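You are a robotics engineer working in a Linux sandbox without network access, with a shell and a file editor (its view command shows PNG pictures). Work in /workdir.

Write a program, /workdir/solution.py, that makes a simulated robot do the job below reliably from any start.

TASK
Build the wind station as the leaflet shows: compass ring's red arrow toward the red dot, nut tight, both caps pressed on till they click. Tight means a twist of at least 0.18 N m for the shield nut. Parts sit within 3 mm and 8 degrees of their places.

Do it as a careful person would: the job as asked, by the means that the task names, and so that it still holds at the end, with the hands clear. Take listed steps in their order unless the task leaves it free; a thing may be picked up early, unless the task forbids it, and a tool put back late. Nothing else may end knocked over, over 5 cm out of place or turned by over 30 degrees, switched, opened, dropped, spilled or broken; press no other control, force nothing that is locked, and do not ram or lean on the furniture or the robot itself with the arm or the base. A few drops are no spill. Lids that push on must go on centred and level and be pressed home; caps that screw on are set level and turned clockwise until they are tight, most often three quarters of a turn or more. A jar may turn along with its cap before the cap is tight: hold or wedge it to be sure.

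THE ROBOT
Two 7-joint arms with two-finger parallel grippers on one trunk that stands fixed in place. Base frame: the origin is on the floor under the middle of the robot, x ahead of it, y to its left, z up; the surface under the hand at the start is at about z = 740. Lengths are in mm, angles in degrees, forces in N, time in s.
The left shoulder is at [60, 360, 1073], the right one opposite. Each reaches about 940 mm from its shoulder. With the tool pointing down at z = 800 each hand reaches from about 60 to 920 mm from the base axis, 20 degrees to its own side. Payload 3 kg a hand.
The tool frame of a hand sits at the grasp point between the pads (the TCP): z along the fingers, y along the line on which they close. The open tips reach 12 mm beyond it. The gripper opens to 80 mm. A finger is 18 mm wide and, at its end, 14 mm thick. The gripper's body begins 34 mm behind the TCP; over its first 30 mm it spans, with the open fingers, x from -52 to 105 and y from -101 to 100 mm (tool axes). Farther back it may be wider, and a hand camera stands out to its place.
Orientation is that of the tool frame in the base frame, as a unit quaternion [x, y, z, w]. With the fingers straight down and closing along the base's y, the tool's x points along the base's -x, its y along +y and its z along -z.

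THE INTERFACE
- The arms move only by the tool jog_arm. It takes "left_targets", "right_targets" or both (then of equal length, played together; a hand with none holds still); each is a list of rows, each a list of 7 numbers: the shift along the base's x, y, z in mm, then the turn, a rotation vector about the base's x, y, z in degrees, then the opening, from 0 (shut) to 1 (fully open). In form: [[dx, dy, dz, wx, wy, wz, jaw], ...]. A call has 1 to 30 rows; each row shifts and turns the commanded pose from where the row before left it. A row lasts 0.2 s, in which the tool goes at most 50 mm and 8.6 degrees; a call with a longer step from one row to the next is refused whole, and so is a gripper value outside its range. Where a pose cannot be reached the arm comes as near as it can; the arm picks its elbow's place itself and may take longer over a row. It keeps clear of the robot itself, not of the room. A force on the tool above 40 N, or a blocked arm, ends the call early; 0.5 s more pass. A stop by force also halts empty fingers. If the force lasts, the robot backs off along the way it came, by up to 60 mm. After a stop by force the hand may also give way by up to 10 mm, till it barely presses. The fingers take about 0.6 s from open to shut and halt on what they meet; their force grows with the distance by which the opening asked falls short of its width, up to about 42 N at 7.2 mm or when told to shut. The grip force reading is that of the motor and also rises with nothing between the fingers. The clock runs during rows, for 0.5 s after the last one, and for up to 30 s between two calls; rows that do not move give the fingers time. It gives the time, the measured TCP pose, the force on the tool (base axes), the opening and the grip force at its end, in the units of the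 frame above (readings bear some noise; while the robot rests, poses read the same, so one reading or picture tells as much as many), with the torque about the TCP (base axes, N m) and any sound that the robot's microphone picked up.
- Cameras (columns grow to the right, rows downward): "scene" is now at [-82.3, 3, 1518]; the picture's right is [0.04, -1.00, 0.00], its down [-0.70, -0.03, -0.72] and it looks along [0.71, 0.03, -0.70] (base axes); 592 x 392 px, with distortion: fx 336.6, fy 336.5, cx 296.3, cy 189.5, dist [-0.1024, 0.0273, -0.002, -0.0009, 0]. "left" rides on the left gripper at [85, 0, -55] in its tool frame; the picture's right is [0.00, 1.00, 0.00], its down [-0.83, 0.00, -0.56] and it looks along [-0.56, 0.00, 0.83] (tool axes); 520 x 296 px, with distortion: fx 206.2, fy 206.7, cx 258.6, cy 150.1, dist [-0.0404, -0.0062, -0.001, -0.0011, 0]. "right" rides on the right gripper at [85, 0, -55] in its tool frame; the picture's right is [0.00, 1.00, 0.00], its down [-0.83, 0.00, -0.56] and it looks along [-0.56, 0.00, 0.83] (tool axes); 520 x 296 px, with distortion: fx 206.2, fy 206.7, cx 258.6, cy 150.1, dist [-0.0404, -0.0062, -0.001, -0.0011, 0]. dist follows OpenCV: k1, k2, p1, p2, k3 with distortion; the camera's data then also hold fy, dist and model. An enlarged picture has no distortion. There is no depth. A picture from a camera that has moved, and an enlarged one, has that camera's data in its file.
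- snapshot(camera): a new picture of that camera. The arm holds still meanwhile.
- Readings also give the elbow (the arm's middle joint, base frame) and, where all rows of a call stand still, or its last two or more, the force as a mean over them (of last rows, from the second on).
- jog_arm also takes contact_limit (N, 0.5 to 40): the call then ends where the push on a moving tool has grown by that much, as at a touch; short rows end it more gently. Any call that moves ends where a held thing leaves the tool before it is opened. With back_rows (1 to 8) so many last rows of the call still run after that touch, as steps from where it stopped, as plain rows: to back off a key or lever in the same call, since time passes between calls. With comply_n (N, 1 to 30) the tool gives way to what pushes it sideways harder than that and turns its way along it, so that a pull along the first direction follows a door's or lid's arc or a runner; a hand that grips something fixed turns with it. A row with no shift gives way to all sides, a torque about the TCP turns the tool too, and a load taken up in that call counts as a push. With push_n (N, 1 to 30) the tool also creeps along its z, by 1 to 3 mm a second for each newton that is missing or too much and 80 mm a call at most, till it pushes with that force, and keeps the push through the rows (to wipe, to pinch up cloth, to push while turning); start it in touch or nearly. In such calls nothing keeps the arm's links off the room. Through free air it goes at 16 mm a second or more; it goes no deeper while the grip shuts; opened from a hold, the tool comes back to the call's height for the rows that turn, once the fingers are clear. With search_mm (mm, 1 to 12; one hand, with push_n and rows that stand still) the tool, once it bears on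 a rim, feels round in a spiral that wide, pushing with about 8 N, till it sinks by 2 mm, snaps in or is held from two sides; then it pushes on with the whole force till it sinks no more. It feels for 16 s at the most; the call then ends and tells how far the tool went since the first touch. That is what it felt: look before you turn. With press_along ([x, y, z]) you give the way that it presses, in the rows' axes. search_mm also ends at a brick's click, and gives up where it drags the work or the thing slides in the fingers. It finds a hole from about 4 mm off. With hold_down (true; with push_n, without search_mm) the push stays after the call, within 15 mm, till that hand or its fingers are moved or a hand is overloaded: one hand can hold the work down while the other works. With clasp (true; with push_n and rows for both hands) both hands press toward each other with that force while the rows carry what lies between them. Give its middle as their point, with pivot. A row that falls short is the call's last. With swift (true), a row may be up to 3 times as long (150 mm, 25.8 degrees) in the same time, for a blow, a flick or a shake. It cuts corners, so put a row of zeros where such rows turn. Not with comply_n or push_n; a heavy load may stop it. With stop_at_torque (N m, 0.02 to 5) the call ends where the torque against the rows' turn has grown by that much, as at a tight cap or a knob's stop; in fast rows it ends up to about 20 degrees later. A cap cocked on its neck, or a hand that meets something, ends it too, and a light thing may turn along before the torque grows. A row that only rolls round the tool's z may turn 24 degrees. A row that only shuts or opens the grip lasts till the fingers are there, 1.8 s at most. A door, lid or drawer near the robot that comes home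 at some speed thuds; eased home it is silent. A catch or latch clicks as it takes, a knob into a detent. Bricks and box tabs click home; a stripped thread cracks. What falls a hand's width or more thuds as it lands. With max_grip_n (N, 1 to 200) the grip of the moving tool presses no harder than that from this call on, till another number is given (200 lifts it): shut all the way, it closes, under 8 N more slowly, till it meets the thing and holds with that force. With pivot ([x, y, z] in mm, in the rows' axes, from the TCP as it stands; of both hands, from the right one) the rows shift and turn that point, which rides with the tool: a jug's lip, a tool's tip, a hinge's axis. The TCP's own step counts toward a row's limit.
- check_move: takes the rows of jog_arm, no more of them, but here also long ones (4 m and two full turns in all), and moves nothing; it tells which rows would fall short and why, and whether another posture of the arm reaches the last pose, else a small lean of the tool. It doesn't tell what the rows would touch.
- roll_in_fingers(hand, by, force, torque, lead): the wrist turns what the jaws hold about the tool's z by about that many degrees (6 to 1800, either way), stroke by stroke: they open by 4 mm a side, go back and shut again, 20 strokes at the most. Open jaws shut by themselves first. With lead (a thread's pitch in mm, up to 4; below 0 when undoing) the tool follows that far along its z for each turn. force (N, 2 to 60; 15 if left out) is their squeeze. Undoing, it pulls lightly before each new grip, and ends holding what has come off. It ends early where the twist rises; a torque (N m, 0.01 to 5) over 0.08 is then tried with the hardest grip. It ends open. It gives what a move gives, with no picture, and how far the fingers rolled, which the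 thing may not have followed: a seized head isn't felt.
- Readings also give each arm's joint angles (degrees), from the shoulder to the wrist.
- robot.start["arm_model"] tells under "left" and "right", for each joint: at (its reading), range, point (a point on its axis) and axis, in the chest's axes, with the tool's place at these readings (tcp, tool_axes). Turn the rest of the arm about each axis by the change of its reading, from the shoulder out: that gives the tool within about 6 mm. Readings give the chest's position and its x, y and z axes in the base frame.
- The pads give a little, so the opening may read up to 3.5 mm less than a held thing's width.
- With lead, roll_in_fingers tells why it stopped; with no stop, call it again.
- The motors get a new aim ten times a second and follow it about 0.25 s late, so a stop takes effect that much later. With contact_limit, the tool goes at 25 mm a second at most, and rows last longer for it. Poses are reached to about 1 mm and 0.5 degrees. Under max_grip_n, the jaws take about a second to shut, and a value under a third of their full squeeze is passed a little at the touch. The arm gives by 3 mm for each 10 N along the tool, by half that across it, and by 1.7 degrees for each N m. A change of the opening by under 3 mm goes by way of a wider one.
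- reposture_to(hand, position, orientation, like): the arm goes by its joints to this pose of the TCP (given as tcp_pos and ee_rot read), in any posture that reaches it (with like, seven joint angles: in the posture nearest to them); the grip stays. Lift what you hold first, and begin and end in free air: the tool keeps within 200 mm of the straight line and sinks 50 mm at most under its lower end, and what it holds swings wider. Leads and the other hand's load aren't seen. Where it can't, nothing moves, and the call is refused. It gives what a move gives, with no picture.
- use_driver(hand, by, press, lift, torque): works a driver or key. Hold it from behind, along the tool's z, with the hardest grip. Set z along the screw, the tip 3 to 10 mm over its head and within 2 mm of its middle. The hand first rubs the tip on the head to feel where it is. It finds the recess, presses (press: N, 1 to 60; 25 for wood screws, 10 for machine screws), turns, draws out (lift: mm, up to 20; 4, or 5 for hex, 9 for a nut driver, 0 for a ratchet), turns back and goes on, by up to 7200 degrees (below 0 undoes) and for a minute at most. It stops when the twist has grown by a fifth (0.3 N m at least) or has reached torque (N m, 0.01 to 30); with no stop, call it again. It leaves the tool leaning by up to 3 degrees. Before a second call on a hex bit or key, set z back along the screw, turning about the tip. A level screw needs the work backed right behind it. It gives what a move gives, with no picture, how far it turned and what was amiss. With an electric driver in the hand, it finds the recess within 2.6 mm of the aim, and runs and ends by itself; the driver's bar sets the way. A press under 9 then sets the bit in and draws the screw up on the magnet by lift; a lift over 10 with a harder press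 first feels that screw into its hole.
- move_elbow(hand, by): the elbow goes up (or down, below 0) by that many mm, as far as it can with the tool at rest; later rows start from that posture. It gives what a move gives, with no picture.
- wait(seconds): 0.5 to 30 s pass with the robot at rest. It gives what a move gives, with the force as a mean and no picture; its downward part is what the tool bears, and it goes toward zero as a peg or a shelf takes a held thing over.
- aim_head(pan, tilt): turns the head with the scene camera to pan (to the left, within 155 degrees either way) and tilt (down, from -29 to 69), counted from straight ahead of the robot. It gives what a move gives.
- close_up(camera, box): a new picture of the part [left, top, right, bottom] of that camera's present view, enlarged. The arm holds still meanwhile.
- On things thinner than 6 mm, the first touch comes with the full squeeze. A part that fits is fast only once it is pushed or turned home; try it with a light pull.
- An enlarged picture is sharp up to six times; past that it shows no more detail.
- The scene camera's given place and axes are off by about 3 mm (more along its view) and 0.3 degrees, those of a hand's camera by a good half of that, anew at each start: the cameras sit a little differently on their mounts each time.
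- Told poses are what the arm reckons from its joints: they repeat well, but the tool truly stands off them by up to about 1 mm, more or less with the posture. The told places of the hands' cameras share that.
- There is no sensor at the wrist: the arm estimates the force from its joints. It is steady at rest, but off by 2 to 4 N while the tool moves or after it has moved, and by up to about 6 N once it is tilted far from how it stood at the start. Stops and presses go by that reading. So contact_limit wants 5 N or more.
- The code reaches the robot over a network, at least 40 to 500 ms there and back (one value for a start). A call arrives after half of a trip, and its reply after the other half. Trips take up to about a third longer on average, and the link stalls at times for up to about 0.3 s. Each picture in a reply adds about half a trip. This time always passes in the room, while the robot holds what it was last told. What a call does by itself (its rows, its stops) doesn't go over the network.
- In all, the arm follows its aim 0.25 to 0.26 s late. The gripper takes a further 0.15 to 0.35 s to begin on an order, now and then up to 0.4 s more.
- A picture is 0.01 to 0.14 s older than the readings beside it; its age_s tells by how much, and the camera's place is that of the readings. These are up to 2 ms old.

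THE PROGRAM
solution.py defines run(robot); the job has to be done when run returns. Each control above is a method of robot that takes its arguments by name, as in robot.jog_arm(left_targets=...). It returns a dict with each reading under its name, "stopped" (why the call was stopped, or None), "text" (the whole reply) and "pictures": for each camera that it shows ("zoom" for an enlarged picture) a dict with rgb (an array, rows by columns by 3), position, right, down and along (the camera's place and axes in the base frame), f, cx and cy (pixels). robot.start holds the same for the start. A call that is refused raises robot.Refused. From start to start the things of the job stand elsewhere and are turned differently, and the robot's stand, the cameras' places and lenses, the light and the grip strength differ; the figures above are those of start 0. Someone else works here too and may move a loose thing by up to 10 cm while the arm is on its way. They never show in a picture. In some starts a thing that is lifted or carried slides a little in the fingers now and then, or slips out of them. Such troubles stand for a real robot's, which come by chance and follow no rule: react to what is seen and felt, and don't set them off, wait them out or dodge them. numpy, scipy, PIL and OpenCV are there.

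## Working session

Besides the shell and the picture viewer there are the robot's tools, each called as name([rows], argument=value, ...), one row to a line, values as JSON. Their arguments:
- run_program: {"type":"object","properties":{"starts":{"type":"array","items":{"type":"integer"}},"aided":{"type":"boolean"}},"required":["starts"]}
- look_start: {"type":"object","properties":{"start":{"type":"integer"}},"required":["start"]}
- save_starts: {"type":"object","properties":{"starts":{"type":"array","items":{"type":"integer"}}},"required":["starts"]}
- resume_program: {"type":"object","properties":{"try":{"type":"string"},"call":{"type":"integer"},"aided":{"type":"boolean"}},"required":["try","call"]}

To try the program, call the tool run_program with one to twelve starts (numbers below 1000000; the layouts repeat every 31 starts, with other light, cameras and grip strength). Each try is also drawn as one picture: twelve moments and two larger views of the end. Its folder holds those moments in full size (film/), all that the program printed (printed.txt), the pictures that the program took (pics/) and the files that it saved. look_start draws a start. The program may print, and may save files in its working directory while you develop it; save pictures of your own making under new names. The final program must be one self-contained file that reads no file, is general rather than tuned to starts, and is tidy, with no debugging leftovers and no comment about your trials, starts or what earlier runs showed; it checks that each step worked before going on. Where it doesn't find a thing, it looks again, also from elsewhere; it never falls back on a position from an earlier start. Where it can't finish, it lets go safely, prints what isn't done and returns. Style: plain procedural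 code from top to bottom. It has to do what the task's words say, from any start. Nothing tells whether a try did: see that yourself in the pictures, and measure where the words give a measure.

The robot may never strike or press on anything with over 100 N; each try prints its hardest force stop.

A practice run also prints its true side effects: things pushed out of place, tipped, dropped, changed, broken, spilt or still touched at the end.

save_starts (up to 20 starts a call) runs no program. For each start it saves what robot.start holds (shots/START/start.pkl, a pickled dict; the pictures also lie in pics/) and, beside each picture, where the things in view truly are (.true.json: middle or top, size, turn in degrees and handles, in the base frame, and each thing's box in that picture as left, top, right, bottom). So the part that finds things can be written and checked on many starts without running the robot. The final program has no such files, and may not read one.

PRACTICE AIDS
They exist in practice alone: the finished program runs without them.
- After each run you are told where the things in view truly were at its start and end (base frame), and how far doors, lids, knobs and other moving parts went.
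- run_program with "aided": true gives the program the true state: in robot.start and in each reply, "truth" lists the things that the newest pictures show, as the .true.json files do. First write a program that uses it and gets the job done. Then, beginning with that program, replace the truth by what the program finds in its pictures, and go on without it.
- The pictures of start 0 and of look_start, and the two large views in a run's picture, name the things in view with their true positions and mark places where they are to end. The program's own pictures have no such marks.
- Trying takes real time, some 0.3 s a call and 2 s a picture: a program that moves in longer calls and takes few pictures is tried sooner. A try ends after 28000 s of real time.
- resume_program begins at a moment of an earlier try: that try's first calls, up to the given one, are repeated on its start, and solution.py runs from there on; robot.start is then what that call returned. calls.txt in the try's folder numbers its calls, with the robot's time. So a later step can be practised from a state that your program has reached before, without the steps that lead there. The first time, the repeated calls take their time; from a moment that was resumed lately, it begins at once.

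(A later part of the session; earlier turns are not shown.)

```bash
cd /workdir && ls && wc -l src/*.py && cat build.py && cat src/a_geom.py src/b_models.py
```

```text
build.py
d1.py
d10.py
d11.py
d12.py
d2.py
d3.py
d4.py
d5.py
d6.py
d7.py
d8.py
d9.py
dev.py
dims.py
e.py
ed.py
ex.py
explib.py
lg.sh
mont.py
pics
runs
shots
solution.py
src
start0
t1.py
vw.py
x.pkl
xb.pkl
  160 src/a_geom.py
   98 src/b_models.py
  171 src/c_fit.py
  184 src/d_robot.py
  157 src/e_survey.py
  243 src/f_handle.py
  210 src/g_build.py
  116 src/y_debug.py
 1339 total
"""build.py main.py [checkpoint.pkl]  -> solution.py with the debug chunk; build.py final -> the plain program"""
import sys,glob,base64,zlib
parts=[f for f in sorted(glob.glob('/workdir/src/*.py')) if 'y_debug' not in f]
s=''.join(open(f).read().rstrip('\n').lstrip('\n')+'\n\n\n' for f in parts).rstrip('\n')+'\n'
if sys.argv[1]!='final':
    s+=open('/workdir/src/y_debug.py').read()
    if len(sys.argv)>2: s+='\nBLOB=%r\n'%base64.b64encode(zlib.compress(open(sys.argv[2],'rb').read()))
    s+='\n'+open(sys.argv[1]).read()
compile(s,'solution.py','exec')
open('/workdir/solution.py','w').write(s); print(len(s.split('\n')),'lines')
"""Builds the wind station in the order of the leaflet.

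Every part has a small model made of convex solids. The head camera finds the parts by colour, the hand
cameras fit the models' edges to close-ups, and the hands lean outward so that they reach the far posts.
Lengths are in mm, angles in degrees, poses are 4 x 4 matrices in the base frame.
"""
import functools

import cv2
import numpy as np
from scipy.spatial import ConvexHull
from scipy.spatial.transform import Rotation

TABLE = 740.0


class Mishap(Exception):
    """A step did not go as it should have."""


# ---------------------------------------------------------------- poses

def shift(x=0.0, y=0.0, z=0.0):
    pose = np.eye(4)
    pose[:3, 3] = x, y, z
    return pose


def turn(x=0.0, y=0.0, z=0.0):
    pose = np.eye(4)
    pose[:3, :3] = cv2.Rodrigues(np.radians([x, y, z]))[0]
    return pose


def about(point, angle):
    """A turn round the upright line through the point."""
    return shift(*point) @ turn(z=angle) @ shift(*-point)


def raised(pose, height):
    return shift(z=height) @ pose


def at_level(pose, z):
    return raised(pose, max(z - pose[2, 3], 0))


def upright(pose):
    return shift(*pose[:3, 3]) @ turn(z=yaw_of(pose))


def inverse(pose):
    return np.linalg.inv(pose)


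def carried(pose, points):
    return np.asarray(points, float) @ pose[:3, :3].T + pose[:3, 3]


def nudged(pose, step):
    """The pose shifted by step[:3] and turned about its own origin by step[3:], both in base axes."""
    moved = turn(*step[3:]) @ pose
    moved[:3, 3] = pose[:3, 3] + step[:3]
    return moved


def step_between(start, end):
    spin = Rotation.from_matrix(end[:3, :3] @ start[:3, :3].T).as_rotvec(degrees=True)
    return np.r_[end[:3, 3] - start[:3, 3], spin]


def wrapped(angle, period=360.0):
    return (angle + period / 2) % period - period / 2


def bearing_of(vector):
    return np.degrees(np.arctan2(vector[1], vector[0]))


def yaw_of(pose):
    return bearing_of(pose[:2, 0])


def tilt_of(pose):
    return np.degrees(np.arccos(np.clip(pose[2, 2], -1, 1)))


def length(vector):
    return np.linalg.norm(vector, axis=-1)


# ---------------------------------------------------------------- shapes

def circle(radius, z, sides=40):
    angle = np.arange(sides) * 2 * np.pi / sides
    return np.c_[radius * np.cos(angle), radius * np.sin(angle), np.full(sides, float(z))]


def lathe(*profile):
    return np.vstack([circle(radius, z) for radius, z in profile])


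def oblong(x0, x1, half, z):
    return np.array([[x0, -half, z], [x1, -half, z], [x1, half, z], [x0, half, z]], float)


def square(half, z, x=0.0):
    return oblong(x - half, x + half, half, z)


def block(x0, x1, half, z0, z1):
    return np.vstack([oblong(x0, x1, half, z0), oblong(x0, x1, half, z1)])


def shape(solids, marks=()):
    """A model from the corners of convex solids and from closed lines that are drawn on them."""
    corners, edges, sides, planes = [], [], [], []
    for points in solids:
        hull = ConvexHull(points)
        first = sum(map(len, corners))
        for face, (triangle, neighbours) in enumerate(zip(hull.simplices, hull.neighbors)):
            for k, other in enumerate(neighbours):
                normals = hull.equations[[face, other], :3]
                if face < other and normals[0] @ normals[1] < 0.99999:
                    edges.append(first + np.delete(triangle, k))
                    sides.append(normals)
        corners.append(points)
        planes.append(np.unique(hull.equations.round(5), axis=0))
    for points in marks:
        index = sum(map(len, corners)) + np.arange(len(points))
        edges += list(np.c_[index, np.roll(index, 1)])
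        sides += [np.zeros((2, 3))] * len(points)
        corners.append(points)
    corners, edges, sides = np.vstack(corners), np.array(edges), np.array(sides)
    skin = np.vstack([np.linspace(start, end, int(length(end - start) / 5) + 2) for start, end in corners[edges]])
    middle = (corners.min(0) + corners.max(0)) / 2
    return {"corners": corners, "edges": edges, "sides": sides, "planes": planes, "solids": list(solids),
            "sharp": (sides[:, 0] * sides[:, 1]).sum(1) < 0.8, "low": corners.min(0), "high": corners.max(0),
            "middle": middle, "radius": length(corners - middle).max(),
            "skin": skin[np.unique((skin / 3).round(), axis=0, return_index=True)[1]]}


def distance_to(model, points, cap):
    """How far the nearest of the points, given in the model's frame, stays outside it; cap at the most."""
    near = points[((points > model["low"] - cap) & (points < model["high"] + cap)).all(1)]
    if len(near) == 0:
        return cap
    return min((near @ planes[:, :3].T + planes[:, 3]).max(1).min(initial=cap) for planes in model["planes"])


def clearance(movers, bodies, cap=10.0):
    """The least room between two lists of (model, pose); below zero where they overlap."""
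    for mover, place in movers:
        for model, pose in bodies:
            apart = length(carried(place, mover["middle"]) - carried(pose, model["middle"]))
            if apart < mover["radius"] + model["radius"] + cap:
                relative = inverse(pose) @ place
                cap = min(cap, distance_to(model, carried(relative, mover["skin"]), max(cap, 0)),
                          distance_to(mover, carried(inverse(relative), model["skin"]), max(cap, 0)))
    return cap

# ---------------------------------------------------------------- the kit

POST_X = 135.0
SOCKET_X, SOCKET_Z = 25.5, 17.9
PEG = 15.0


def dish_shape(radius):
    return shape([lathe((radius - 0.6, 0), (radius, 2.3), (9.5, 9.3)), lathe((9.5, 9.3), (9.5, 23))],
                 [circle(3.2, 23)])


def nut_shape():
    return shape([lathe((8, 0), (8, 6)), lathe((14.7, 6), (14.7, 15), (14.0, 16))], [circle(3.2, 16)])


def ring_shape():
    arrows = [np.array([[14, -8, 10], [28, 0, 10], [14, 8, 10]], float)]
    arrows += [carried(turn(z=angle), [[18, -3, 10], [27, 0, 10], [18, 3, 10]]) for angle in (90, 180, 270)]
    return shape([lathe((29, 0), (29, 10))], [square(11.25, 10)] + arrows)


def bearing_shape():
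    return shape([lathe((11, 0), (11, 6.4), (10.5, 7))], [circle(radius, 7) for radius in (9, 6.1, 4.2)])


def cap_shape():
    return shape([lathe((10.5, 0), (10.5, 11.9), (7, 14.3), (3, 15.7))])


def hub_shape(arms):
    solids, marks = [lathe((9.35, 0), (9.35, 23.9))], [circle(4.15, 23.9)]
    for angle in np.arange(arms) * 360 / arms:
        solids += [carried(turn(z=angle), block(SOCKET_X - 8.35, SOCKET_X + 8.35, 8.35, 0, SOCKET_Z)),
                   carried(turn(z=angle), block(0, SOCKET_X, 5, 0, 13.7))]
        marks.append(carried(turn(z=angle), square(4.35, SOCKET_Z, SOCKET_X)))
    return shape(solids, marks)


def arm_shape(solids, marks=()):
    """A part that plugs into a hub: a square head over a peg, and whatever reaches out from it along x."""
    return shape([block(-6.4, 6.4, 6.4, 0, 11), block(-4, 4, 4, -PEG, 0)] + solids, marks)


def scoop_shape():
    cup = shift(47, 0, 5) @ turn(x=-90)
    return arm_shape([block(0, 28, 2.4, 2.6, 8.3), carried(cup, lathe((21.1, 3.3), (9.1, -16.6), (0.5, -19.5)))])


def pointer_shape():
    axis = shift(z=5.5) @ turn(y=90)
    return arm_shape([carried(axis, lathe((3, 6.4), (3, 24))),
                      carried(axis, lathe((5.8, 24), (5.8, 32.2), (0.5, 48.5)))])


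def tail_shape():
    fin = ((6.4, 2.9), (6.4, 10.5), (61.6, 0), (70.5, 44.4), (46.7, 44.4))
    return arm_shape([np.array([[x, y, z] for y in (-1.5, 1.5) for x, z in fin])])


def beam_shape():
    spindle = lathe((4, 66), (4, 105.8), (3, 108))
    left = [lathe((20.3, 24), (19.5, 34), (13, 65.5)), spindle]
    right = [lathe((20, 24), (20, 38)), block(-11, 11, 11, 38, 65), spindle]
    middle = [block(-168.5, 168.5, 43, 0, 22.8), lathe((14, 24), (14, 30)), lathe((3, 30), (3, 114.8), (2, 116))]
    return shape(middle + [solid - [POST_X, 0, 0] for solid in left] + [solid + [POST_X, 0, 0] for solid in right],
                 [circle(5, 24) + [POST_X, -37, 0]])


@functools.lru_cache
def finger_shape(opening):
    """Both fingers in the tool frame."""
    arc = np.radians([0, 22.5, 45, 67.5, 90])
    profile = [(8.75, -5.35)] + list(zip(4.45 + 4.3 * np.cos(arc), 7.7 + 4.3 * np.sin(arc)))
    halves = [[(x, y, z) for x, z in profile for y in layer] for layer in ((0, 9.2), (9.2, 14.1))]
    halves.append([(8.75, 8, -5.35), (8.75, 14.6, -5.35), (10, 17.5, -22.9), (10, 25.5, -22.9)])
    return shape([np.array([[flip * x, side * (opening / 2 + y), z] for x, y, z in half for flip in (1, -1)])
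                  for half in halves for side in (1, -1)])


def hand_shape():
    """The gripper's body, its camera and the wrist in the tool frame."""
    body = np.vstack([oblong(-15, 15, 92, -34), oblong(-20, 20, 101, -42), oblong(-32, 32, 101, -100)])
    stalk = np.array([[x, y, z] for y in (-16, 16) for x, z in ((78, -62), (78, -82), (30, -88), (30, -100))], float)
    return shape([body, stalk, block(76, 110, 16, -82, -47), block(-52, -27, 17, -82, -43),
                  block(-50, 50, 50, -250, -100)])


HAND = hand_shape()
MODELS = {
    "beam": beam_shape(), "shield plate": dish_shape(31), "shield roof": dish_shape(36), "shield nut": nut_shape(),
    "compass ring": ring_shape(), "bearing": bearing_shape(), "cap": cap_shape(), "rotor hub": hub_shape(3),
    "vane hub": hub_shape(2), "scoop": scoop_shape(), "pointer": pointer_shape(), "tail": tail_shape(),
    "scoop rack": shape([block(-110, 110, 22, 0, 30)]), "vane rack": shape([block(-55, 55, 22, 0, 30)]),
    "tray": shape([block(-100, 100, 25, 0, 10)]),
}
```

```bash
cd /workdir && cat src/c_fit.py src/d_robot.py
```

```text
# ---------------------------------------------------------------- fitting models to pictures

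def camera_pose(picture):
    pose = np.eye(4)
    axes = np.c_[picture["right"], picture["down"], picture["along"]]
    pose[:3, :3] = Rotation.from_matrix(axes).as_matrix()
    pose[:3, 3] = picture["position"]
    return pose


def as_view(picture, pose, screens=()):
    """A close-up with its camera's pose and the (model, pose) pairs that may stand in front of things."""
    rgb = np.asarray(picture["rgb"], np.float32)
    tone = np.log(cv2.GaussianBlur(rgb, (0, 0), 0.9) + 60) * 100
    grain = np.median(length(tone[2::3, ::3] - tone[:-2:3, ::3])) / 2
    return {"rgb": rgb, "tone": tone, "faint": 0.7 + 1.5 * grain, "pose": pose, "f": picture["f"],
            "centre": np.array([picture["cx"], picture["cy"]]), "screens": list(screens)}


def project(view, points):
    local = carried(inverse(view["pose"]), points)
    return view["centre"] + view["f"] * local[..., :2] / np.maximum(local[..., 2:], 1.0)


def on_level(view, pixel, z):
    ray = view["pose"][:3, :3] @ np.r_[(np.asarray(pixel) - view["centre"]) / view["f"], 1.0]
    return view["pose"][:3, 3] + ray * (z - view["pose"][2, 3]) / ray[2]


def in_frame(view, pixels, margin=3):
    size = np.array(view["rgb"].shape[1::-1])
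    return ((pixels >= margin) & (pixels <= size - 1 - margin)).all(-1)


def hidden(eye, points, bodies):
    """Which points lie behind one of the bodies, seen from the eye."""
    behind = np.zeros(len(points), bool)
    for model, pose in bodies:
        back = inverse(pose)
        start = carried(back, points)
        rays = carried(back, eye) - start
        far = length(rays)
        rays /= far[:, None]
        for planes in model["planes"]:
            height = start @ planes[:, :3].T + planes[:, 3] + 0.04
            rate = rays @ planes[:, :3].T
            cross = -height / np.where(np.abs(rate) < 1e-9, 1e-9, rate)
            enter = np.where(rate <= -1e-9, cross, 0).max(1, initial=0)
            leave = np.where(rate > -1e-9, cross, np.inf).min(1)
            behind |= enter < np.minimum(leave, far)
    return behind


def edge_samples(model, pose, view, spacing=4.0):
    """Evenly spaced places on the edges that the view should show: their corner pairs and fractions."""
    eye = view["pose"][:3, 3]
    corners = carried(pose, model["corners"])
    toward = carried(inverse(pose), eye) - model["corners"][model["edges"][:, 0]]
    facing = np.einsum("esk,ek->es", model["sides"], toward) >= 0
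    edges = model["edges"][np.where(model["sharp"], facing.any(1), facing[:, 0] != facing[:, 1])]
    pixels = project(view, corners)
    spans = np.minimum(length(pixels[edges[:, 1]] - pixels[edges[:, 0]]), 3000)
    ends = np.cumsum(spans)
    along = np.arange(spacing / 2, ends[-1], spacing)
    index = np.searchsorted(ends, along)
    pairs, fraction = edges[index], (1 - (ends[index] - along) / spans[index])[:, None]
    points = corners[pairs[:, 0]] * (1 - fraction) + corners[pairs[:, 1]] * fraction
    keep = np.flatnonzero(in_frame(view, project(view, points)))
    keep = keep[~hidden(eye, points[keep], [(model, pose)] + view["screens"])]
    return pairs[keep], fraction[keep]


def outline(model, pose, view, spacing=4.0):
    """Visible edge points in the base frame, their pixels and the edges' normals in the picture."""
    pairs, fraction = edge_samples(model, pose, view, spacing)
    start, end = carried(pose, model["corners"])[pairs.T]
    points = start * (1 - fraction) + end * fraction
    pixels = project(view, points)
    tangent = project(view, points + 0.001 * (end - start)) - pixels
    return points, pixels, np.c_[-tangent[:, 1], tangent[:, 0]] / (length(tangent)[:, None] + 1e-12)


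def nearest_edges(view, pixels, normals, reach):
    """For each pixel, the way along its normal to the likeliest edge, and how clear that edge is (0 to 1)."""
    steps = np.arange(-np.ceil(reach) - 2, np.ceil(reach) + 3)
    spots = pixels[:, None] + steps[:, None] * normals[:, None]
    tangents = (normals @ [[0, -1], [1, 0]])[:, None]
    profile = np.mean([cv2.remap(view["tone"], (spots + k * tangents).astype(np.float32), None, cv2.INTER_LINEAR,
                                 borderMode=cv2.BORDER_REPLICATE) for k in (-3, -1.5, 0, 1.5, 3)], axis=0)
    slope = length(profile[:, 2:] - profile[:, :-2]) / 2
    before, here, after = slope[:, :-2], slope[:, 1:-1], slope[:, 2:]
    clear = here ** 2 / (here ** 2 + view["faint"] ** 2) * ((here >= before) & (here > after))
    best = (clear * here ** 0.25 * np.exp(-(steps[2:-2] / reach) ** 2)).argmax(1)
    pick = np.arange(len(best)), best
    fine = 0.5 * (after[pick] - before[pick]) / np.maximum(2 * here[pick] - before[pick] - after[pick], 1e-6)
    return steps[2:-2][best] + np.clip(fine, -0.5, 0.5), clear[pick]


def pixels_per_mm(view, point):
    return view["f"] / carried(inverse(view["pose"]), point)[2]


def refine(model, pose, views, spread, reach=1.5):
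    """Draws the model's edges onto those of the views. Gives the pose and the share of edges that were found.

    spread tells how far the pose may be off: three shifts and three turns in base axes, 0 for what is known.
    """
    guess, free = pose, np.flatnonzero(spread)
    prior = 1 / np.asarray(spread, float)[free]
    support = 0.0
    for window in (reach, reach, 0.6 * reach, 0.35 * reach, 0.3, 0.25, 0.25):
        rows, errors, found = [np.diag(prior)], [step_between(pose, guess)[free] * prior], [np.zeros(10)]
        for view in views:
            points, pixels, normals = outline(model, pose, view)
            if len(points) == 0:
                continue
            scale = pixels_per_mm(view, points.mean(0))
            span = max(window * scale, 2.0)
            way, clear = nearest_edges(view, pixels, normals, span)
            slopes = np.stack([((project(view, points + 0.01 * axis) - pixels) * normals).sum(1) / 0.01
                               for axis in np.eye(3)], 1)
            slopes = np.c_[slopes, np.radians(np.cross(points - pose[:3, 3], slopes))]
            weight = 0.5 * clear / (1 + (2 * way / span) ** 2)
            rows.append(slopes[:, free] * weight[:, None])
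            errors.append(way * weight)
            found.append(clear * (np.abs(way) < max(1.0, 0.2 * scale)))
        step = np.zeros(6)
        step[free] = np.linalg.lstsq(np.vstack(rows), np.concatenate(errors), rcond=None)[0]
        pose, support = nudged(pose, step), np.concatenate(found).mean()
    return pose, support


def edge_maps(view, slack):
    """How clear an edge of each of eight directions lies within slack pixels of each pixel."""
    if "edges" not in view:
        tone = cv2.GaussianBlur(view["tone"], (0, 0), 0.8)
        across, down = cv2.Sobel(tone, -1, 1, 0) / 8, cv2.Sobel(tone, -1, 0, 1) / 8
        xx, yy, xy = (across * across).sum(2), (down * down).sum(2), (across * down).sum(2)
        view["edges"] = [np.maximum((xx - yy) * np.cos(double) + 2 * xy * np.sin(double), 0).astype(np.float32)
                         / (xx + yy + 2 * view["faint"] ** 2) for double in np.arange(8) * np.pi / 4]
    size = 2 * int(round(slack)) + 1
    disc = cv2.getStructuringElement(cv2.MORPH_ELLIPSE, (size, size))
    return np.stack([cv2.GaussianBlur(cv2.dilate(layer, disc), (0, 0), max(slack / 2, 0.5))
                     for layer in view["edges"]])


def search(model, poses, view, span, spread, axes=(0, 1), tries=3):
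    """The best fit among the poses, each shifted by up to span along two base axes."""
    scale = pixels_per_mm(view, poses[0][:3, 3])
    pitch = max(span / 12, 1.5 / scale)
    maps = edge_maps(view, 0.5 * pitch * scale)
    ticks = np.arange(-np.ceil(span / pitch), np.ceil(span / pitch) + 1) * pitch
    offsets = np.zeros((len(ticks) ** 2, 3))
    offsets[:, axes] = np.stack(np.meshgrid(ticks, ticks), -1).reshape(-1, 2)
    ranked = []
    for pose in poses:
        points, _, normals = outline(model, pose, view, max(3.0, 1.3 * scale))
        pixels = project(view, points + offsets[:, None])
        inside = in_frame(view, pixels)
        column, row = np.where(inside[..., None], pixels.round(), 0).astype(int).transpose(2, 0, 1)
        direction = np.round(np.arctan2(normals[:, 1], normals[:, 0]) * 8 / np.pi).astype(int) % 8
        scores = (maps[direction, row, column] * inside).sum(1) / (len(points) + 10)
        for _ in range(2):
            best = scores.argmax()
            ranked.append((scores[best], shift(*offsets[best]) @ pose))
            scores[length(offsets - offsets[best]) < 2.5 * pitch] = 0
    ranked.sort(key=lambda entry: -entry[0])
    return max((refine(model, pose, [view], spread, max(1.2 * pitch, 1.0)) for _, pose in ranked[:tries]),
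               key=lambda fit: fit[1])

# ---------------------------------------------------------------- moving

SIDE = {"left": 1, "right": -1}
OTHER = {"left": "right", "right": "left"}
FULL_GAP = 80.0
HIGH = TABLE + 190


def connect(robot):
    """The record that all steps share: readings, commanded poses, camera data and the known things."""
    job = {"robot": robot, "now": dict(robot.start), "beam": None, "mounted": [], "things": [], "load": None,
           "heard": [], "homes": {}, "aim": {}, "gap": {}, "shoulder": {}, "stretch": {}, "lens": {}, "mount": {}, "fix": {}}
    for camera, picture in robot.start["pictures"].items():
        job["lens"][camera] = {"f": picture["f"], "centre": np.array([picture["cx"], picture["cy"]]),
                               "size": np.array(picture["rgb"].shape[1::-1]), "k": picture.get("dist", (0, 0))[:2]}
        job["fix"][camera] = np.eye(4)
        job["mount"][camera] = camera_pose(picture)
    for hand in SIDE:
        joints = np.array(robot.start["arm_model"][hand]["point"]) + robot.start["chest position"]
        job["shoulder"][hand] = joints[0]
        job["stretch"][hand] = length(joints[3] - joints[0]) + length(joints[4] - joints[3])
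        job["aim"][hand] = tool_pose(job, hand)
        job["gap"][hand] = FULL_GAP
        job["mount"][hand] = inverse(tool_pose(job, hand)) @ job["mount"][hand]
    return job


def call(job, control, **arguments):
    reply = getattr(job["robot"], control)(**arguments)
    job["now"].update(reply)
    job["heard"] += [reply["heard"]] if reply.get("heard") else []
    return reply


def tool_pose(job, hand):
    pose = shift(*job["now"][hand + "_tcp_pos"])
    pose[:3, :3] = Rotation.from_quat(job["now"][hand + "_ee_rot"]).as_matrix()
    return pose


def leaning(point, azimuth, lean):
    """The tool at the point, its fingers tipped from straight down toward the azimuth, its camera on top."""
    return shift(*point) @ turn(z=azimuth) @ turn(y=-lean) @ turn(x=180)


def outward(job, hand, point):
    return bearing_of(point - job["shoulder"][hand])


def spare_reach(job, hand, pose):
    """By how much the arm could stretch farther than the tool pose needs."""
    shoulder = carried(inverse(pose), job["shoulder"][hand])
    return job["stretch"][hand] - np.hypot(length(shoulder[:2]) - 88, shoulder[2] + 207)


def attitude(job, hand, pose):
    """How the tool is tipped from straight down (about x and y) and how far the wrist is swung from outward."""
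    axis = np.array([pose[1, 2], -pose[0, 2]])
    tip = axis * (180 - tilt_of(pose)) / max(length(axis), 1e-9)
    swing = (yaw_of(turn(*-tip) @ pose) - outward(job, hand, pose[:3, 3])) * SIDE[hand]
    return np.r_[tip, 135 + wrapped(swing - 135)]


def ease(job, hand, pose):
    """The smaller of the arm's spare reach and the wrist's spare swing at the tool pose."""
    swing = attitude(job, hand, pose)[2]
    return min(spare_reach(job, hand, pose) - 5, swing + 20, 290 - swing)


def way_to(job, hand, start, goal, stride):
    """The poses, one for each row, on the straight way from start to goal."""
    first, last = attitude(job, hand, start), attitude(job, hand, goal)
    line = goal[:3, 3] - start[:3, 3]
    count = int(length(line) / stride) + 1
    while True:
        poses = [start]
        for share in np.arange(1, count + 1) / count:
            point, (tip_x, tip_y, swing) = start[:3, 3] + share * line, first + share * (last - first)
            azimuth = outward(job, hand, point) + swing * SIDE[hand]
            poses.append(shift(*point) @ turn(tip_x, tip_y) @ turn(z=azimuth) @ turn(x=180))
        sharpest = max(length(step_between(before, after)[3:]) for before, after in zip(poses, poses[1:]))
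        if sharpest < 8.3:
            return poses[1:]
        count = int(count * sharpest / 8.3) + 1


def play(job, hand, poses, gaps=None, **options):
    """Runs through the poses, one a row. Gives the last reply; where the tool ends elsewhere, that is the new aim."""
    rows = []
    for pose, gap in zip(poses, gaps or [job["gap"][hand]] * len(poses)):
        step = step_between(job["aim"][hand], pose).round(1)
        job["aim"][hand], job["gap"][hand] = nudged(job["aim"][hand], step), gap
        rows.append(step.tolist() + [float(np.clip(gap / FULL_GAP, 0, 1))])
    for begin in range(0, len(rows), 30):
        reply = call(job, "jog_arm", **{hand + "_targets": rows[begin:begin + 30]}, **options)
        if reply["stopped"]:
            break
    error = step_between(job["aim"][hand], tool_pose(job, hand))
    if reply["stopped"] or length(error[:3]) > 2 or length(error[3:]) > 1:
        job["aim"][hand] = tool_pose(job, hand)
    return reply


def way_through(job, hand, goals, stride):
    """The poses from the present aim through the goals, with a rest at each corner."""
    poses = [job["aim"][hand]]
    for goal in goals:
        if length(step_between(poses[-1], goal)) > 0.15:
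            poses += way_to(job, hand, poses[-1], goal, stride) + [goal]
    return poses


def feel(job, hand, *goals, stride=40.0, gap=None, **options):
    """Sets the fingers' gap, then moves through the goals. Gives the reason if it was stopped on the way."""
    poses = way_through(job, hand, goals, stride)
    if gap in (None, job["gap"][hand]):
        poses, gap = poses[1:], job["gap"][hand]
    return play(job, hand, poses, [gap] * len(poses), **options)["stopped"] if poses else None


def move(job, hand, *goals, **options):
    stopped = feel(job, hand, *goals, **options)
    if stopped:
        raise Mishap(f"a move of the {hand} hand was {stopped}")


def set_gap(job, hand, gap, **options):
    play(job, hand, [job["aim"][hand]], [gap], **options)


def settle(job, hand, goal, within):
    """Makes up for what the joints' friction keeps the tool from the goal."""
    for _ in range(3):
        error = step_between(tool_pose(job, hand), goal)
        if length(error[:2]) < within and abs(error[2]) < 0.9:
            break
        move(job, hand, nudged(job["aim"][hand], error * [0.8, 0.8, 0.8, 0.5, 0.5, 0.5]))


def park(job, hand):
    rest = leaning([480, 500 * SIDE[hand], HIGH + 50], 70 * SIDE[hand], 0)
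    if length(step_between(job["aim"][hand], rest)) > 5:
        move(job, hand, at_level(job["aim"][hand], HIGH), rest, stride=48)


# ---------------------------------------------------------------- looking

def close_up(job, camera, points, margin):
    """A close-up that shows the points with a margin round them."""
    lens = job["lens"][camera]
    pose = job["mount"][camera] if camera == "scene" else tool_pose(job, camera) @ job["mount"][camera]
    local = carried(inverse(pose @ job["fix"][camera]), points)
    depth = np.maximum(local[:, 2:], 30)
    flat = np.vstack([local[:, :2] - margin, local[:, :2] + margin]) / np.vstack([depth, depth])
    bend = np.minimum((flat ** 2).sum(1, keepdims=True), 2)
    pixels = lens["centre"] + lens["f"] * flat * (1 + lens["k"][0] * bend + lens["k"][1] * bend ** 2)
    low, high = np.clip(pixels.min(0), 0, lens["size"]), np.clip(pixels.max(0), 0, lens["size"])
    half = lens["size"] / 2 * np.clip(((high - low) / lens["size"]).max(), 1 / 6, 0.9)
    middle = np.clip((low + high) / 2, half, lens["size"] - half)
    box = np.r_[middle - half, middle + half].round(1).clip(0, np.tile(lens["size"], 2))
    picture = job["robot"].close_up(camera=camera, box=box.tolist())["pictures"]["zoom"]
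    view = as_view(picture, camera_pose(picture) @ job["fix"][camera])
    if camera != "scene":
        view["tool"] = camera_pose(picture) @ inverse(job["mount"][camera])
        view["screens"].append((finger_shape(job["now"][camera + "_width"]), view["tool"]))
    return view


def in_tool_frame(view):
    back = inverse(view["tool"])
    return dict(view, pose=back @ view["pose"], screens=[(model, back @ pose) for model, pose in view["screens"]])


def calibrate(job, hand):
    """Finds how the hand's camera sits on its mount from its picture of the open fingers."""
    for x, y in ((640, 480), (720, 520), (700, 420)):
        move(job, hand, leaning([x, y * SIDE[hand], HIGH], 10 * SIDE[hand], 40), gap=FULL_GAP, stride=48)
        fingers = finger_shape(job["now"][hand + "_width"])
        view = in_tool_frame(close_up(job, hand, carried(tool_pose(job, hand), [[0, -55, 3], [0, 55, 3]]), 6))
        pose, support = search(fingers, [np.eye(4)], dict(view, screens=[]), 6, (4, 4, 4, 0.1, 0.02, 0.1), (1, 2), 4)
        if support > 0.5:
            job["fix"][hand] = inverse(job["mount"][hand]) @ inverse(pose) @ view["pose"]
            return
    raise Mishap(f"the {hand} camera does not show the fingers clearly")
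```

```bash
cd /workdir && cat src/e_survey.py
```

```text
# ---------------------------------------------------------------- finding things with the head camera

# Ranges of log(red / green), log(blue / green) and log(brightness), each relative to the table top.
COLOURS = {
    "white": ((0.04, 0.36), (0.0, 0.3), (0.3, 9)),
    "black": ((-0.04, 0.36), (-0.04, 0.32), (-9, -0.65)),
    "blue": ((-9, -0.14), (0.38, 9), (-9, 9)),
    "navy": ((-0.2, 0.3), (0.33, 9), (-0.9, 0.2)),
    "green": ((-9, -0.2), (-9, -0.05), (-0.9, 9)),
    "orange": ((0.66, 9), (-9, -0.12), (-9, 9)),
    "red": ((0.75, 9), (-0.25, 9), (-9, 9)),
    "wood": ((0.31, 0.64), (-0.44, -0.07), (-0.9, 9)),
    "gold": ((0.2, 0.68), (-9, -0.45), (-9, 9)),
}
# For each kind: its colours and the turn after which it looks the same again (0 for a round thing).
LOOKS = {
    "shield plate": (("white",), 0), "shield roof": (("green",), 0), "shield nut": (("black",), 0),
    "compass ring": (("white",), 360), "bearing": (("navy",), 0), "cap": (("red",), 0),
    "rotor hub": (("black",), 120), "vane hub": (("blue",), 180), "scoop": (("orange",), 360),
    "pointer": (("blue", "gold"), 360), "tail": (("blue",), 360),
    "scoop rack": (("wood",), 180), "vane rack": (("wood",), 180), "tray": (("wood",), 180),
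}
KIT = {"shield plate": 3, "shield roof": 1, "shield nut": 1, "compass ring": 1, "bearing": 2, "cap": 2,
       "rotor hub": 1, "vane hub": 1, "scoop": 3, "pointer": 1, "tail": 1}
HOLDER = {"bearing": "tray", "cap": "tray", "scoop": "scoop rack", "pointer": "vane rack", "tail": "vane rack"}


def joined(tiles, f=1400.0):
    spans = [(np.array([[0, 0], tile["rgb"].shape[1::-1]]) - tile["centre"]) * f / tile["f"] for tile in tiles]
    low, high = np.min(spans, axis=(0, 1)), np.max(spans, axis=(0, 1))
    size = tuple(int(extent) for extent in high - low)
    total, weights = np.zeros(size[::-1] + (3,), np.float32), np.full(size[::-1] + (1,), 1e-6, np.float32)
    for tile in tiles:
        rgb, zoom = tile["rgb"] + 8, f / tile["f"]
        cloth = rgb[rgb[..., 1] > 1.04 * rgb[..., [0, 2]].max(2)]
        rgb = rgb / np.median(cloth if len(cloth) > 5000 else rgb.reshape(-1, 3), axis=0)
        warp = np.c_[np.eye(2) * zoom, -tile["centre"] * zoom - low]
        weight = np.outer(np.hanning(rgb.shape[0]), np.hanning(rgb.shape[1])).astype(np.float32)
        weight = cv2.warpAffine(weight, warp, size)[..., None]
        total += weight * cv2.warpAffine(rgb, warp, size, flags=cv2.INTER_CUBIC, borderMode=cv2.BORDER_REPLICATE)
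        weights += weight
    relative = np.maximum((total + 1e-6) / weights, 0.02)
    view = as_view({"rgb": 90 * relative, "f": f, "cx": -low[0], "cy": -low[1]}, tiles[0]["pose"])
    red, green, blue = np.log(cv2.GaussianBlur(relative, (0, 0), 1)).transpose(2, 0, 1)
    view["tint"] = np.dstack([red - green, blue - green, (red + green + blue) / 3])
    return view


def colour_mask(view, colours):
    masks = [((view["tint"] > low) & (view["tint"] < high)).all(2)
             for low, high in (np.transpose(COLOURS[colour]) for colour in colours)]
    return cv2.morphologyEx(np.any(masks, axis=0).astype(np.uint8), cv2.MORPH_CLOSE, np.ones((5, 5), np.uint8))


def silhouette(view, solids, pose):
    """The area that the solids cover in the view, cut to its box, and that box's upper left corner."""
    shapes = [project(view, carried(pose, solid)) for solid in solids]
    corner = np.floor(np.vstack(shapes).min(0)).astype(int)
    area = np.zeros(np.ceil(np.vstack(shapes).max(0) - corner + 1).astype(int)[::-1], np.uint8)
    for pixels in shapes:
        cv2.fillConvexPoly(area, cv2.convexHull((pixels - corner).round().astype(np.int32)), 1)
    return area, corner


def coverage(view, mask, solids, pose):
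    """The share of the solids' picture that the mask covers."""
    area, corner = silhouette(view, solids, pose)
    pixels = np.argwhere(area)[:, ::-1] + corner
    column, row = pixels[in_frame(view, pixels, 0)].T
    return mask[row, column].sum() / len(pixels)


def lay_over(view, blob, corner, model, pose):
    """Slides the model over the table till it covers the most of the blob. Gives how alike they are, and the pose."""
    area, origin = silhouette(view, model["solids"], pose)
    padded = np.pad(blob, [(extent, extent) for extent in area.shape])
    overlaps = cv2.matchTemplate(padded, area, cv2.TM_CCORR)
    shared = overlaps.max()
    way = np.argwhere(overlaps > 0.98 * shared).mean(0)[::-1] + corner - area.shape[::-1] - origin
    middle = carried(pose, model["middle"])
    moved = shift(*on_level(view, project(view, middle) + way, middle[2]) - middle) @ pose
    return shared / (area.sum() + blob.sum() - shared), moved


def sightings(view, kind, rests, taken):
    """The fits of a kind to the free blobs of its colour as (score, pose). rests: the ways that it may lie."""
    model, (colours, period) = MODELS[kind], LOOKS[kind]
    mask = colour_mask(view, colours) & (1 - taken)
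    count, labels, boxes, middles = cv2.connectedComponentsWithStats(cv2.dilate(mask, np.ones((11, 11), np.uint8)))
    found = []
    for label in range(1, count):
        left, top, wide, high, _ = boxes[label]
        box = np.s_[top:top + high, left:left + wide]
        blob = mask[box] * (labels[box] == label)
        if blob.sum() < 60 or max(wide, high) > 12 * model["radius"]:
            continue
        for rest in rests:
            middle = carried(rest, model["middle"])
            place = shift(*on_level(view, middles[label], middle[2])[:2])
            yaws = np.arange(0, max(period if tilt_of(rest) % 180 < 1 else 360, 1), min(350 // model["radius"], 10))
            laid = [lay_over(view, blob, (left, top), model, place @ turn(z=yaw) @ shift(*-middle[:2]) @ rest)
                    for yaw in yaws]
            best = max(alike for alike, _ in laid)
            if best > 0.15:
                poses = [pose for alike, pose in laid if alike > 0.8 * best]
                pose, support = search(model, poses, view, 7, (9, 9, 0, 0, 0, 9 * (len(yaws) > 1)))
                found.append((support * np.sqrt(coverage(view, mask, model["solids"], pose)), pose))
    return found


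def find_beam(view):
    """The beam's pose, from its orange post at one end and its red dot at the other."""
    spots = []
    for colour, height, least in (("orange", 42, 500), ("red", 24, 20)):
        _, _, boxes, middles = cv2.connectedComponentsWithStats(colour_mask(view, [colour]))
        spots.append([on_level(view, middle, TABLE + height)[:2]
                      for box, middle in zip(boxes[1:], middles[1:]) if box[4] > least])
    fits = [(None, 0.0)]
    for post in spots[0]:
        for dot in spots[1]:
            if abs(length(dot - post) - np.hypot(2 * POST_X, 37)) < 10:
                pose = shift(*post, TABLE) @ turn(z=bearing_of(dot - post) + bearing_of([2 * POST_X, 37]))
                fits.append(search(MODELS["beam"], [pose @ shift(POST_X)], view, 8, (9, 9, 0, 0, 0, 3)))
    return max(fits, key=lambda fit: fit[1])


def stored_rest(kind):
    """How a kind lies when it has not been touched."""
    if kind not in HOLDER:
        return shift(z=TABLE)
    return shift(z=TABLE + 10) if HOLDER[kind] == "tray" else shift(z=TABLE + 30.3) @ turn(y=2.7)


def paint(view, mask, model, pose):
    for solid in model["solids"]:
        cv2.fillConvexPoly(mask, cv2.convexHull(project(view, carried(pose, solid)).round().astype(np.int32)), 1)


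def take_stock(view, wanted, known):
    """The best sightings of the wanted kinds (a list with repeats) that hide neither each other nor known bodies."""
    taken = np.zeros(view["rgb"].shape[:2], np.uint8)
    for model, pose in known:
        paint(view, taken, model, pose)
    things, wanted, before = [], list(wanted), -1
    while len(things) > before:
        before = len(things)
        seen = [(score, kind, pose) for kind in sorted(set(wanted))
                for score, pose in sightings(view, kind, [stored_rest(kind)], taken)]
        for score, kind, pose in sorted(seen, key=lambda entry: -entry[0]):
            if score > 0.2 and kind in wanted and coverage(view, taken, MODELS[kind]["solids"], pose) < 0.5:
                things.append({"kind": kind, "pose": pose, "score": score})
                wanted.remove(kind)
                paint(view, taken, MODELS[kind], pose)
    return things
```

```bash
cd /workdir && cat src/f_handle.py
```

```text
# ---------------------------------------------------------------- what is where

def without(things, *but):
    return [thing for thing in things if not any(thing is other for other in but)]


def of_kind(things, *kinds):
    return [thing for thing in things if thing["kind"] in kinds]


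def station(job):
    return [job["beam"]] + job["mounted"]


def as_bodies(things, change=np.eye(4)):
    return [(MODELS[thing["kind"]], change @ thing["pose"]) for thing in things]


def obstacles(job, *but):
    return as_bodies(without(station(job) + job["things"], *but))


def hand_bodies(pose, gap):
    return [(HAND, pose), (finger_shape(round(gap)), pose)]


def load_bodies(job, pose):
    return [(MODELS[job["load"]["kind"]], pose @ job["load"]["held"])] if job["load"] else []


def displace(things, change):
    for thing in things:
        thing["pose"] = change @ thing["pose"]


def travel(job, hand, goal, gap=None):
    """Takes the hand to the goal on the lowest way that keeps it and its load clear of all known things."""
    park(job, OTHER[hand])
    start, bodies, opening = job["aim"][hand], obstacles(job), gap or job["now"][hand + "_width"]
    for level in range(55 if job["load"] else 95, 216, 20):
        first, last = at_level(start, TABLE + level), at_level(goal, TABLE + level)
        if all(clearance(hand_bodies(pose, opening) + load_bodies(job, pose), bodies) > 8
               for pose in way_to(job, hand, first, last, 15)):
            break
    move(job, hand, first, last, goal, gap=gap)


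def look_at(job, hand, thing, span, spread, turns=(0,), heights=(0,), points=None):
    """Fits a thing anew to a close-up from the hand. Gives its pose and the share of its edges that were found."""
    model = MODELS[thing["kind"]]
    points = carried(thing["pose"], model["corners"] if points is None else points)
    view = close_up(job, hand, points, span + 2)
    view["screens"] += load_bodies(job, view["tool"]) + [
        (other, raised(pose, -1.2)) for other, pose in obstacles(job, thing)
        if length(pose[:3, 3] - points.mean(0)) < other["radius"] + 110]
    poses = [nudged(thing["pose"], [0, 0, height, 0, 0, angle]) for angle in turns for height in heights]
    return search(model, poses, view, span, spread)


def follow(job, hand, things, *arguments, **options):
    """Looks at the first of the things, and moves all of them as it has moved. Gives that change."""
    pose, support = look_at(job, hand, things[0], *arguments, **options)
    if support < 0.33:
        raise Mishap(f"the {things[0]['kind']} is not where it was")
    change = pose @ inverse(things[0]["pose"])
    displace(things, change)
    return change


def measure_beam(job):
    """Fits the beam to two views of the right hand's camera, and sets the head camera right by it."""
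    beam, views = job["beam"]["pose"], []
    for post in (POST_X, 0):
        spot = carried(beam, [post, -75, 165])
        travel(job, "right", leaning(spot, outward(job, "right", spot), 35), FULL_GAP)
        views.append(close_up(job, "right", carried(beam, block(post - 40, post + 40, 45, 24, 70)), 12))
        views[-1]["screens"] += as_bodies(job["mounted"])
    pose, _ = search(MODELS["beam"], [beam], views[0], 18, (9, 9, 0, 0, 0, 1))
    pose, support = refine(MODELS["beam"], pose, views, (3, 3, 1, 0, 0, 1), 2.0)
    if support < 0.33:
        raise Mishap("the hand's camera does not find the base")
    displace(station(job), pose @ inverse(beam))
    error = shift(*(pose - beam)[:2, 3])
    displace(job["things"], error)
    job["fix"]["scene"] = inverse(job["mount"]["scene"]) @ error @ job["mount"]["scene"] @ job["fix"]["scene"]
    job["beam"]["measured"] = True


def survey(job):
    """Parks the arms, and finds the beam and all that is not mounted yet with the head camera."""
    for hand in SIDE:
        park(job, hand)
    view = joined([close_up(job, "scene", [[x, y, TABLE]], 140) for x in (670, 920) for y in (350, -30, -410)])
    pose, support = None, 0
    if job["beam"]:
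        pose, support = search(MODELS["beam"], [job["beam"]["pose"]], dict(view, screens=as_bodies(job["mounted"])),
                               4, (4, 4, 0, 0, 0, 0))
    if support < 0.35:
        pose, support = find_beam(view)
        if support < 0.25:
            raise Mishap("the base is not in sight")
        if job["beam"]:
            displace(job["mounted"], pose @ inverse(job["beam"]["pose"]))
        job["beam"] = {"kind": "beam", "pose": pose, "measured": False}
    known = as_bodies(station(job))
    wanted = [kind for kind in KIT for _ in range(KIT[kind] - len(of_kind(job["mounted"], kind)))]
    job["things"] = take_stock(view, wanted, known) + take_stock(view, set(HOLDER.values()), known)
    if not job["beam"]["measured"]:
        measure_beam(job)


# ---------------------------------------------------------------- picking and placing

PINCH = np.array([-5.5, 0.0, 8.8])
ANY = range(0, 360, 15)
# For each kind: the point of it (x, z) that the fingertips pinch, its width there, the hand's leans in order of
# choice, the turns about its axis at which it can be gripped, and those at which it may sit.
GRIPS = {
    "shield plate": ((0, 15.5), 19, (34,), ANY, ANY), "shield roof": ((0, 15.5), 19, (28, 22, 36), ANY, ANY),
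    "shield nut": ((0, 9.5), 29.5, (30, 22), ANY, ANY), "compass ring": ((0, 5.8), 58, (35, 31), ANY, [0]),
    "bearing": ((0, 4.8), 22, (22, 14), ANY, ANY), "cap": ((0, 6.5), 21, (18, 24), ANY, ANY),
    "rotor hub": ((-SOCKET_X - 3.5, 6.5), 16.7, (15, 8), [60, 180, 300], ANY),
    "vane hub": ((0, 15), 18.7, (20, 14), [0, 180], ANY),
    "scoop": ((-3, 5.8), 12.8, (27,), [0], [0]), "pointer": ((-3, 5.8), 12.8, (21,), [0], [0]),
    "tail": ((-3, 5.8), 12.8, (21,), [0], [0]),
}


def grip_pose(kind, angle, lean=None):
    """The tool in the frame of a part that it holds."""
    (x, z), _, leans, _, _ = GRIPS[kind]
    return turn(z=angle) @ leaning([x, 0, z], 0, leans[0] if lean is None else lean) @ shift(*-PINCH)


def merit(job, hand, pose, gap, bodies):
    """How good a tool pose is to come down on; below zero where it is out of reach or touches something."""
    margin = min(ease(job, hand, pose), ease(job, hand, raised(pose, 60)), 8)
    for height in (0, 15, 30):
        if margin > 0:
            margin = clearance(hand_bodies(raised(pose, height), gap), bodies, margin)
    return margin * (1 - abs(attitude(job, hand, pose)[2] - 5) / 1000)


def plan_grip(job, hand, part, seat, lean):
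    """The best way to bring the part to its seat: its merit, the tool in the part's frame, and the seat as turned."""
    kind, bodies = part["kind"], obstacles(job, part)
    _, width, _, grip_turns, seat_turns = GRIPS[kind]
    pairs = [(angle, (angle + step) % 360) for angle in grip_turns for step in seat_turns]
    picks = {angle: merit(job, hand, upright(part["pose"]) @ grip_pose(kind, angle, lean), width + 14, bodies)
             for angle in grip_turns}
    places = {end: merit(job, hand, raised(seat, 4) @ grip_pose(kind, end, lean), width + 8, bodies)
              for end in {end for _, end in pairs}}
    angle, end = max(pairs, key=lambda pair: sorted([picks[pair[0]], places[pair[1]]]))
    return min(picks[angle], places[end]), grip_pose(kind, angle, lean), seat @ turn(z=end - angle)


def choose_grip(job, hands, parts, seat):
    for hand in hands:
        for part in parts:
            for lean in GRIPS[part["kind"]][2]:
                value, grip, turned_seat = plan_grip(job, hand, part, seat, lean)
                if value > 0.5:
                    return hand, part, grip, turned_seat
    raise Mishap("no part of this kind lies where a hand can grip it")


def holds(job, hand, kind):
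    return -4 < job["now"][hand + "_width"] - GRIPS[kind][1] < 1.5


def pick(job, hand, part, grip):
    kind = part["kind"]
    opening, period = GRIPS[kind][1] + 14, LOOKS[kind][1]
    travel(job, hand, raised(upright(part["pose"]) @ grip, 50), FULL_GAP)
    follow(job, hand, [part], 10, (5, 5, 0.3, 0, 0, 5 * (period > 0)), range(-8, 9, 4) if period else (0,))
    goal = upright(part["pose"]) @ grip
    move(job, hand, goal, gap=opening, stride=5, contact_limit=9)
    settle(job, hand, goal, 0.9)
    set_gap(job, hand, 0)
    if not holds(job, hand, kind):
        set_gap(job, hand, opening)
        raise Mishap(f"the fingers missed the {kind}")
    job["things"] = without(job["things"], part)
    job["load"] = dict(part, hand=hand, held=inverse(tool_pose(job, hand)) @ part["pose"])
    move(job, hand, raised(job["aim"][hand], 26), stride=7)


def check_load(job, hand):
    """Finds from a close-up how the part sits between the fingers."""
    load = job["load"]
    model = MODELS[load["kind"]]
    view = in_tool_frame(close_up(job, hand, carried(tool_pose(job, hand) @ load["held"], model["corners"]), 4))
    held, support = search(model, [load["held"]], view, 2, (1, 1, 1, 0.3, 2, 0.5))
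    if support < 0.33:
        raise Mishap(f"the {load['kind']} does not sit in the fingers as it should")
    load["held"] = held


def line_up(job, hand, seat, entry, hub):
    """Carries the load to just over its seat. Gives the seat and the tool pose for it, as the camera sees them."""
    over = raised(seat @ inverse(job["load"]["held"]), entry + 14)
    travel(job, hand, shift(*carried(turn(z=yaw_of(over)), [-20, -32, 12] if hub else [-48, 0, 0])) @ over)
    if hub:
        seat = follow(job, hand, on_hub(job, hub), 3, (1, 1, 0, 0, 0, 5), range(-9, 10, 3)) @ seat
    else:
        post = carried(inverse(job["beam"]["pose"]), seat[:3, 3])[0]
        seat = follow(job, hand, station(job), 8, (5, 5, 0, 0, 0, 0.3), points=block(post - 12, post + 12, 12, 70, 108)) @ seat
    move(job, hand, raised(seat @ inverse(job["load"]["held"]), entry + 8), stride=20)
    check_load(job, hand)
    return seat, seat @ inverse(job["load"]["held"])


def lower(job, hand, goal, entry):
    """Lets the load down onto its pin or into its socket; entry is the height over the goal at which they meet."""
    move(job, hand, raised(goal, entry + 2.5), stride=6)
    settle(job, hand, raised(goal, entry + 2.5), 0.45)
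    for _ in range(4):
        aim, height = job["aim"][hand], tool_pose(job, hand)[2, 3] - goal[2, 3]
        if height < 1.5:
            return
        slow = np.clip(height - entry + 4, 0, height)
        depths = np.r_[np.arange(1.5, slow, 1.5), np.linspace(slow, height, int((height - slow) / 4) + 2), height]
        stopped = play(job, hand, [raised(aim, -depth) for depth in depths], contact_limit=8)["stopped"]
        if stopped and tool_pose(job, hand)[2, 3] > goal[2, 3] + entry - 3:
            play(job, hand, [job["aim"][hand]] * 3, search_mm=2.5, push_n=6, press_along=[0, 0, -1])
            job["aim"][hand] = tool_pose(job, hand)
    raise Mishap(f"the {job['load']['kind']} does not go down to its seat")


def release(job, hand, seat):
    part = {"kind": job["load"]["kind"], "pose": seat}
    job["load"] = None
    move(job, hand, raised(job["aim"][hand], 22), gap=GRIPS[part["kind"]][1] + 9, stride=8)
    move(job, hand, raised(job["aim"][hand], 25), gap=FULL_GAP)
    return part


def is_seated(job, hand, part):
    period = LOOKS[part["kind"]][1]
    pose, support = look_at(job, hand, part, 2.5, (0.5, 0.5, 3, 1, 1, 5 * (period > 0)),
                            range(-8, 9, 4) if period else (0,), (-2, 0, 2, 5))
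    error = step_between(part["pose"], pose)
    return support > 0.33 and abs(error[2]) < 2.2 and length(error[3:5]) < 6
```

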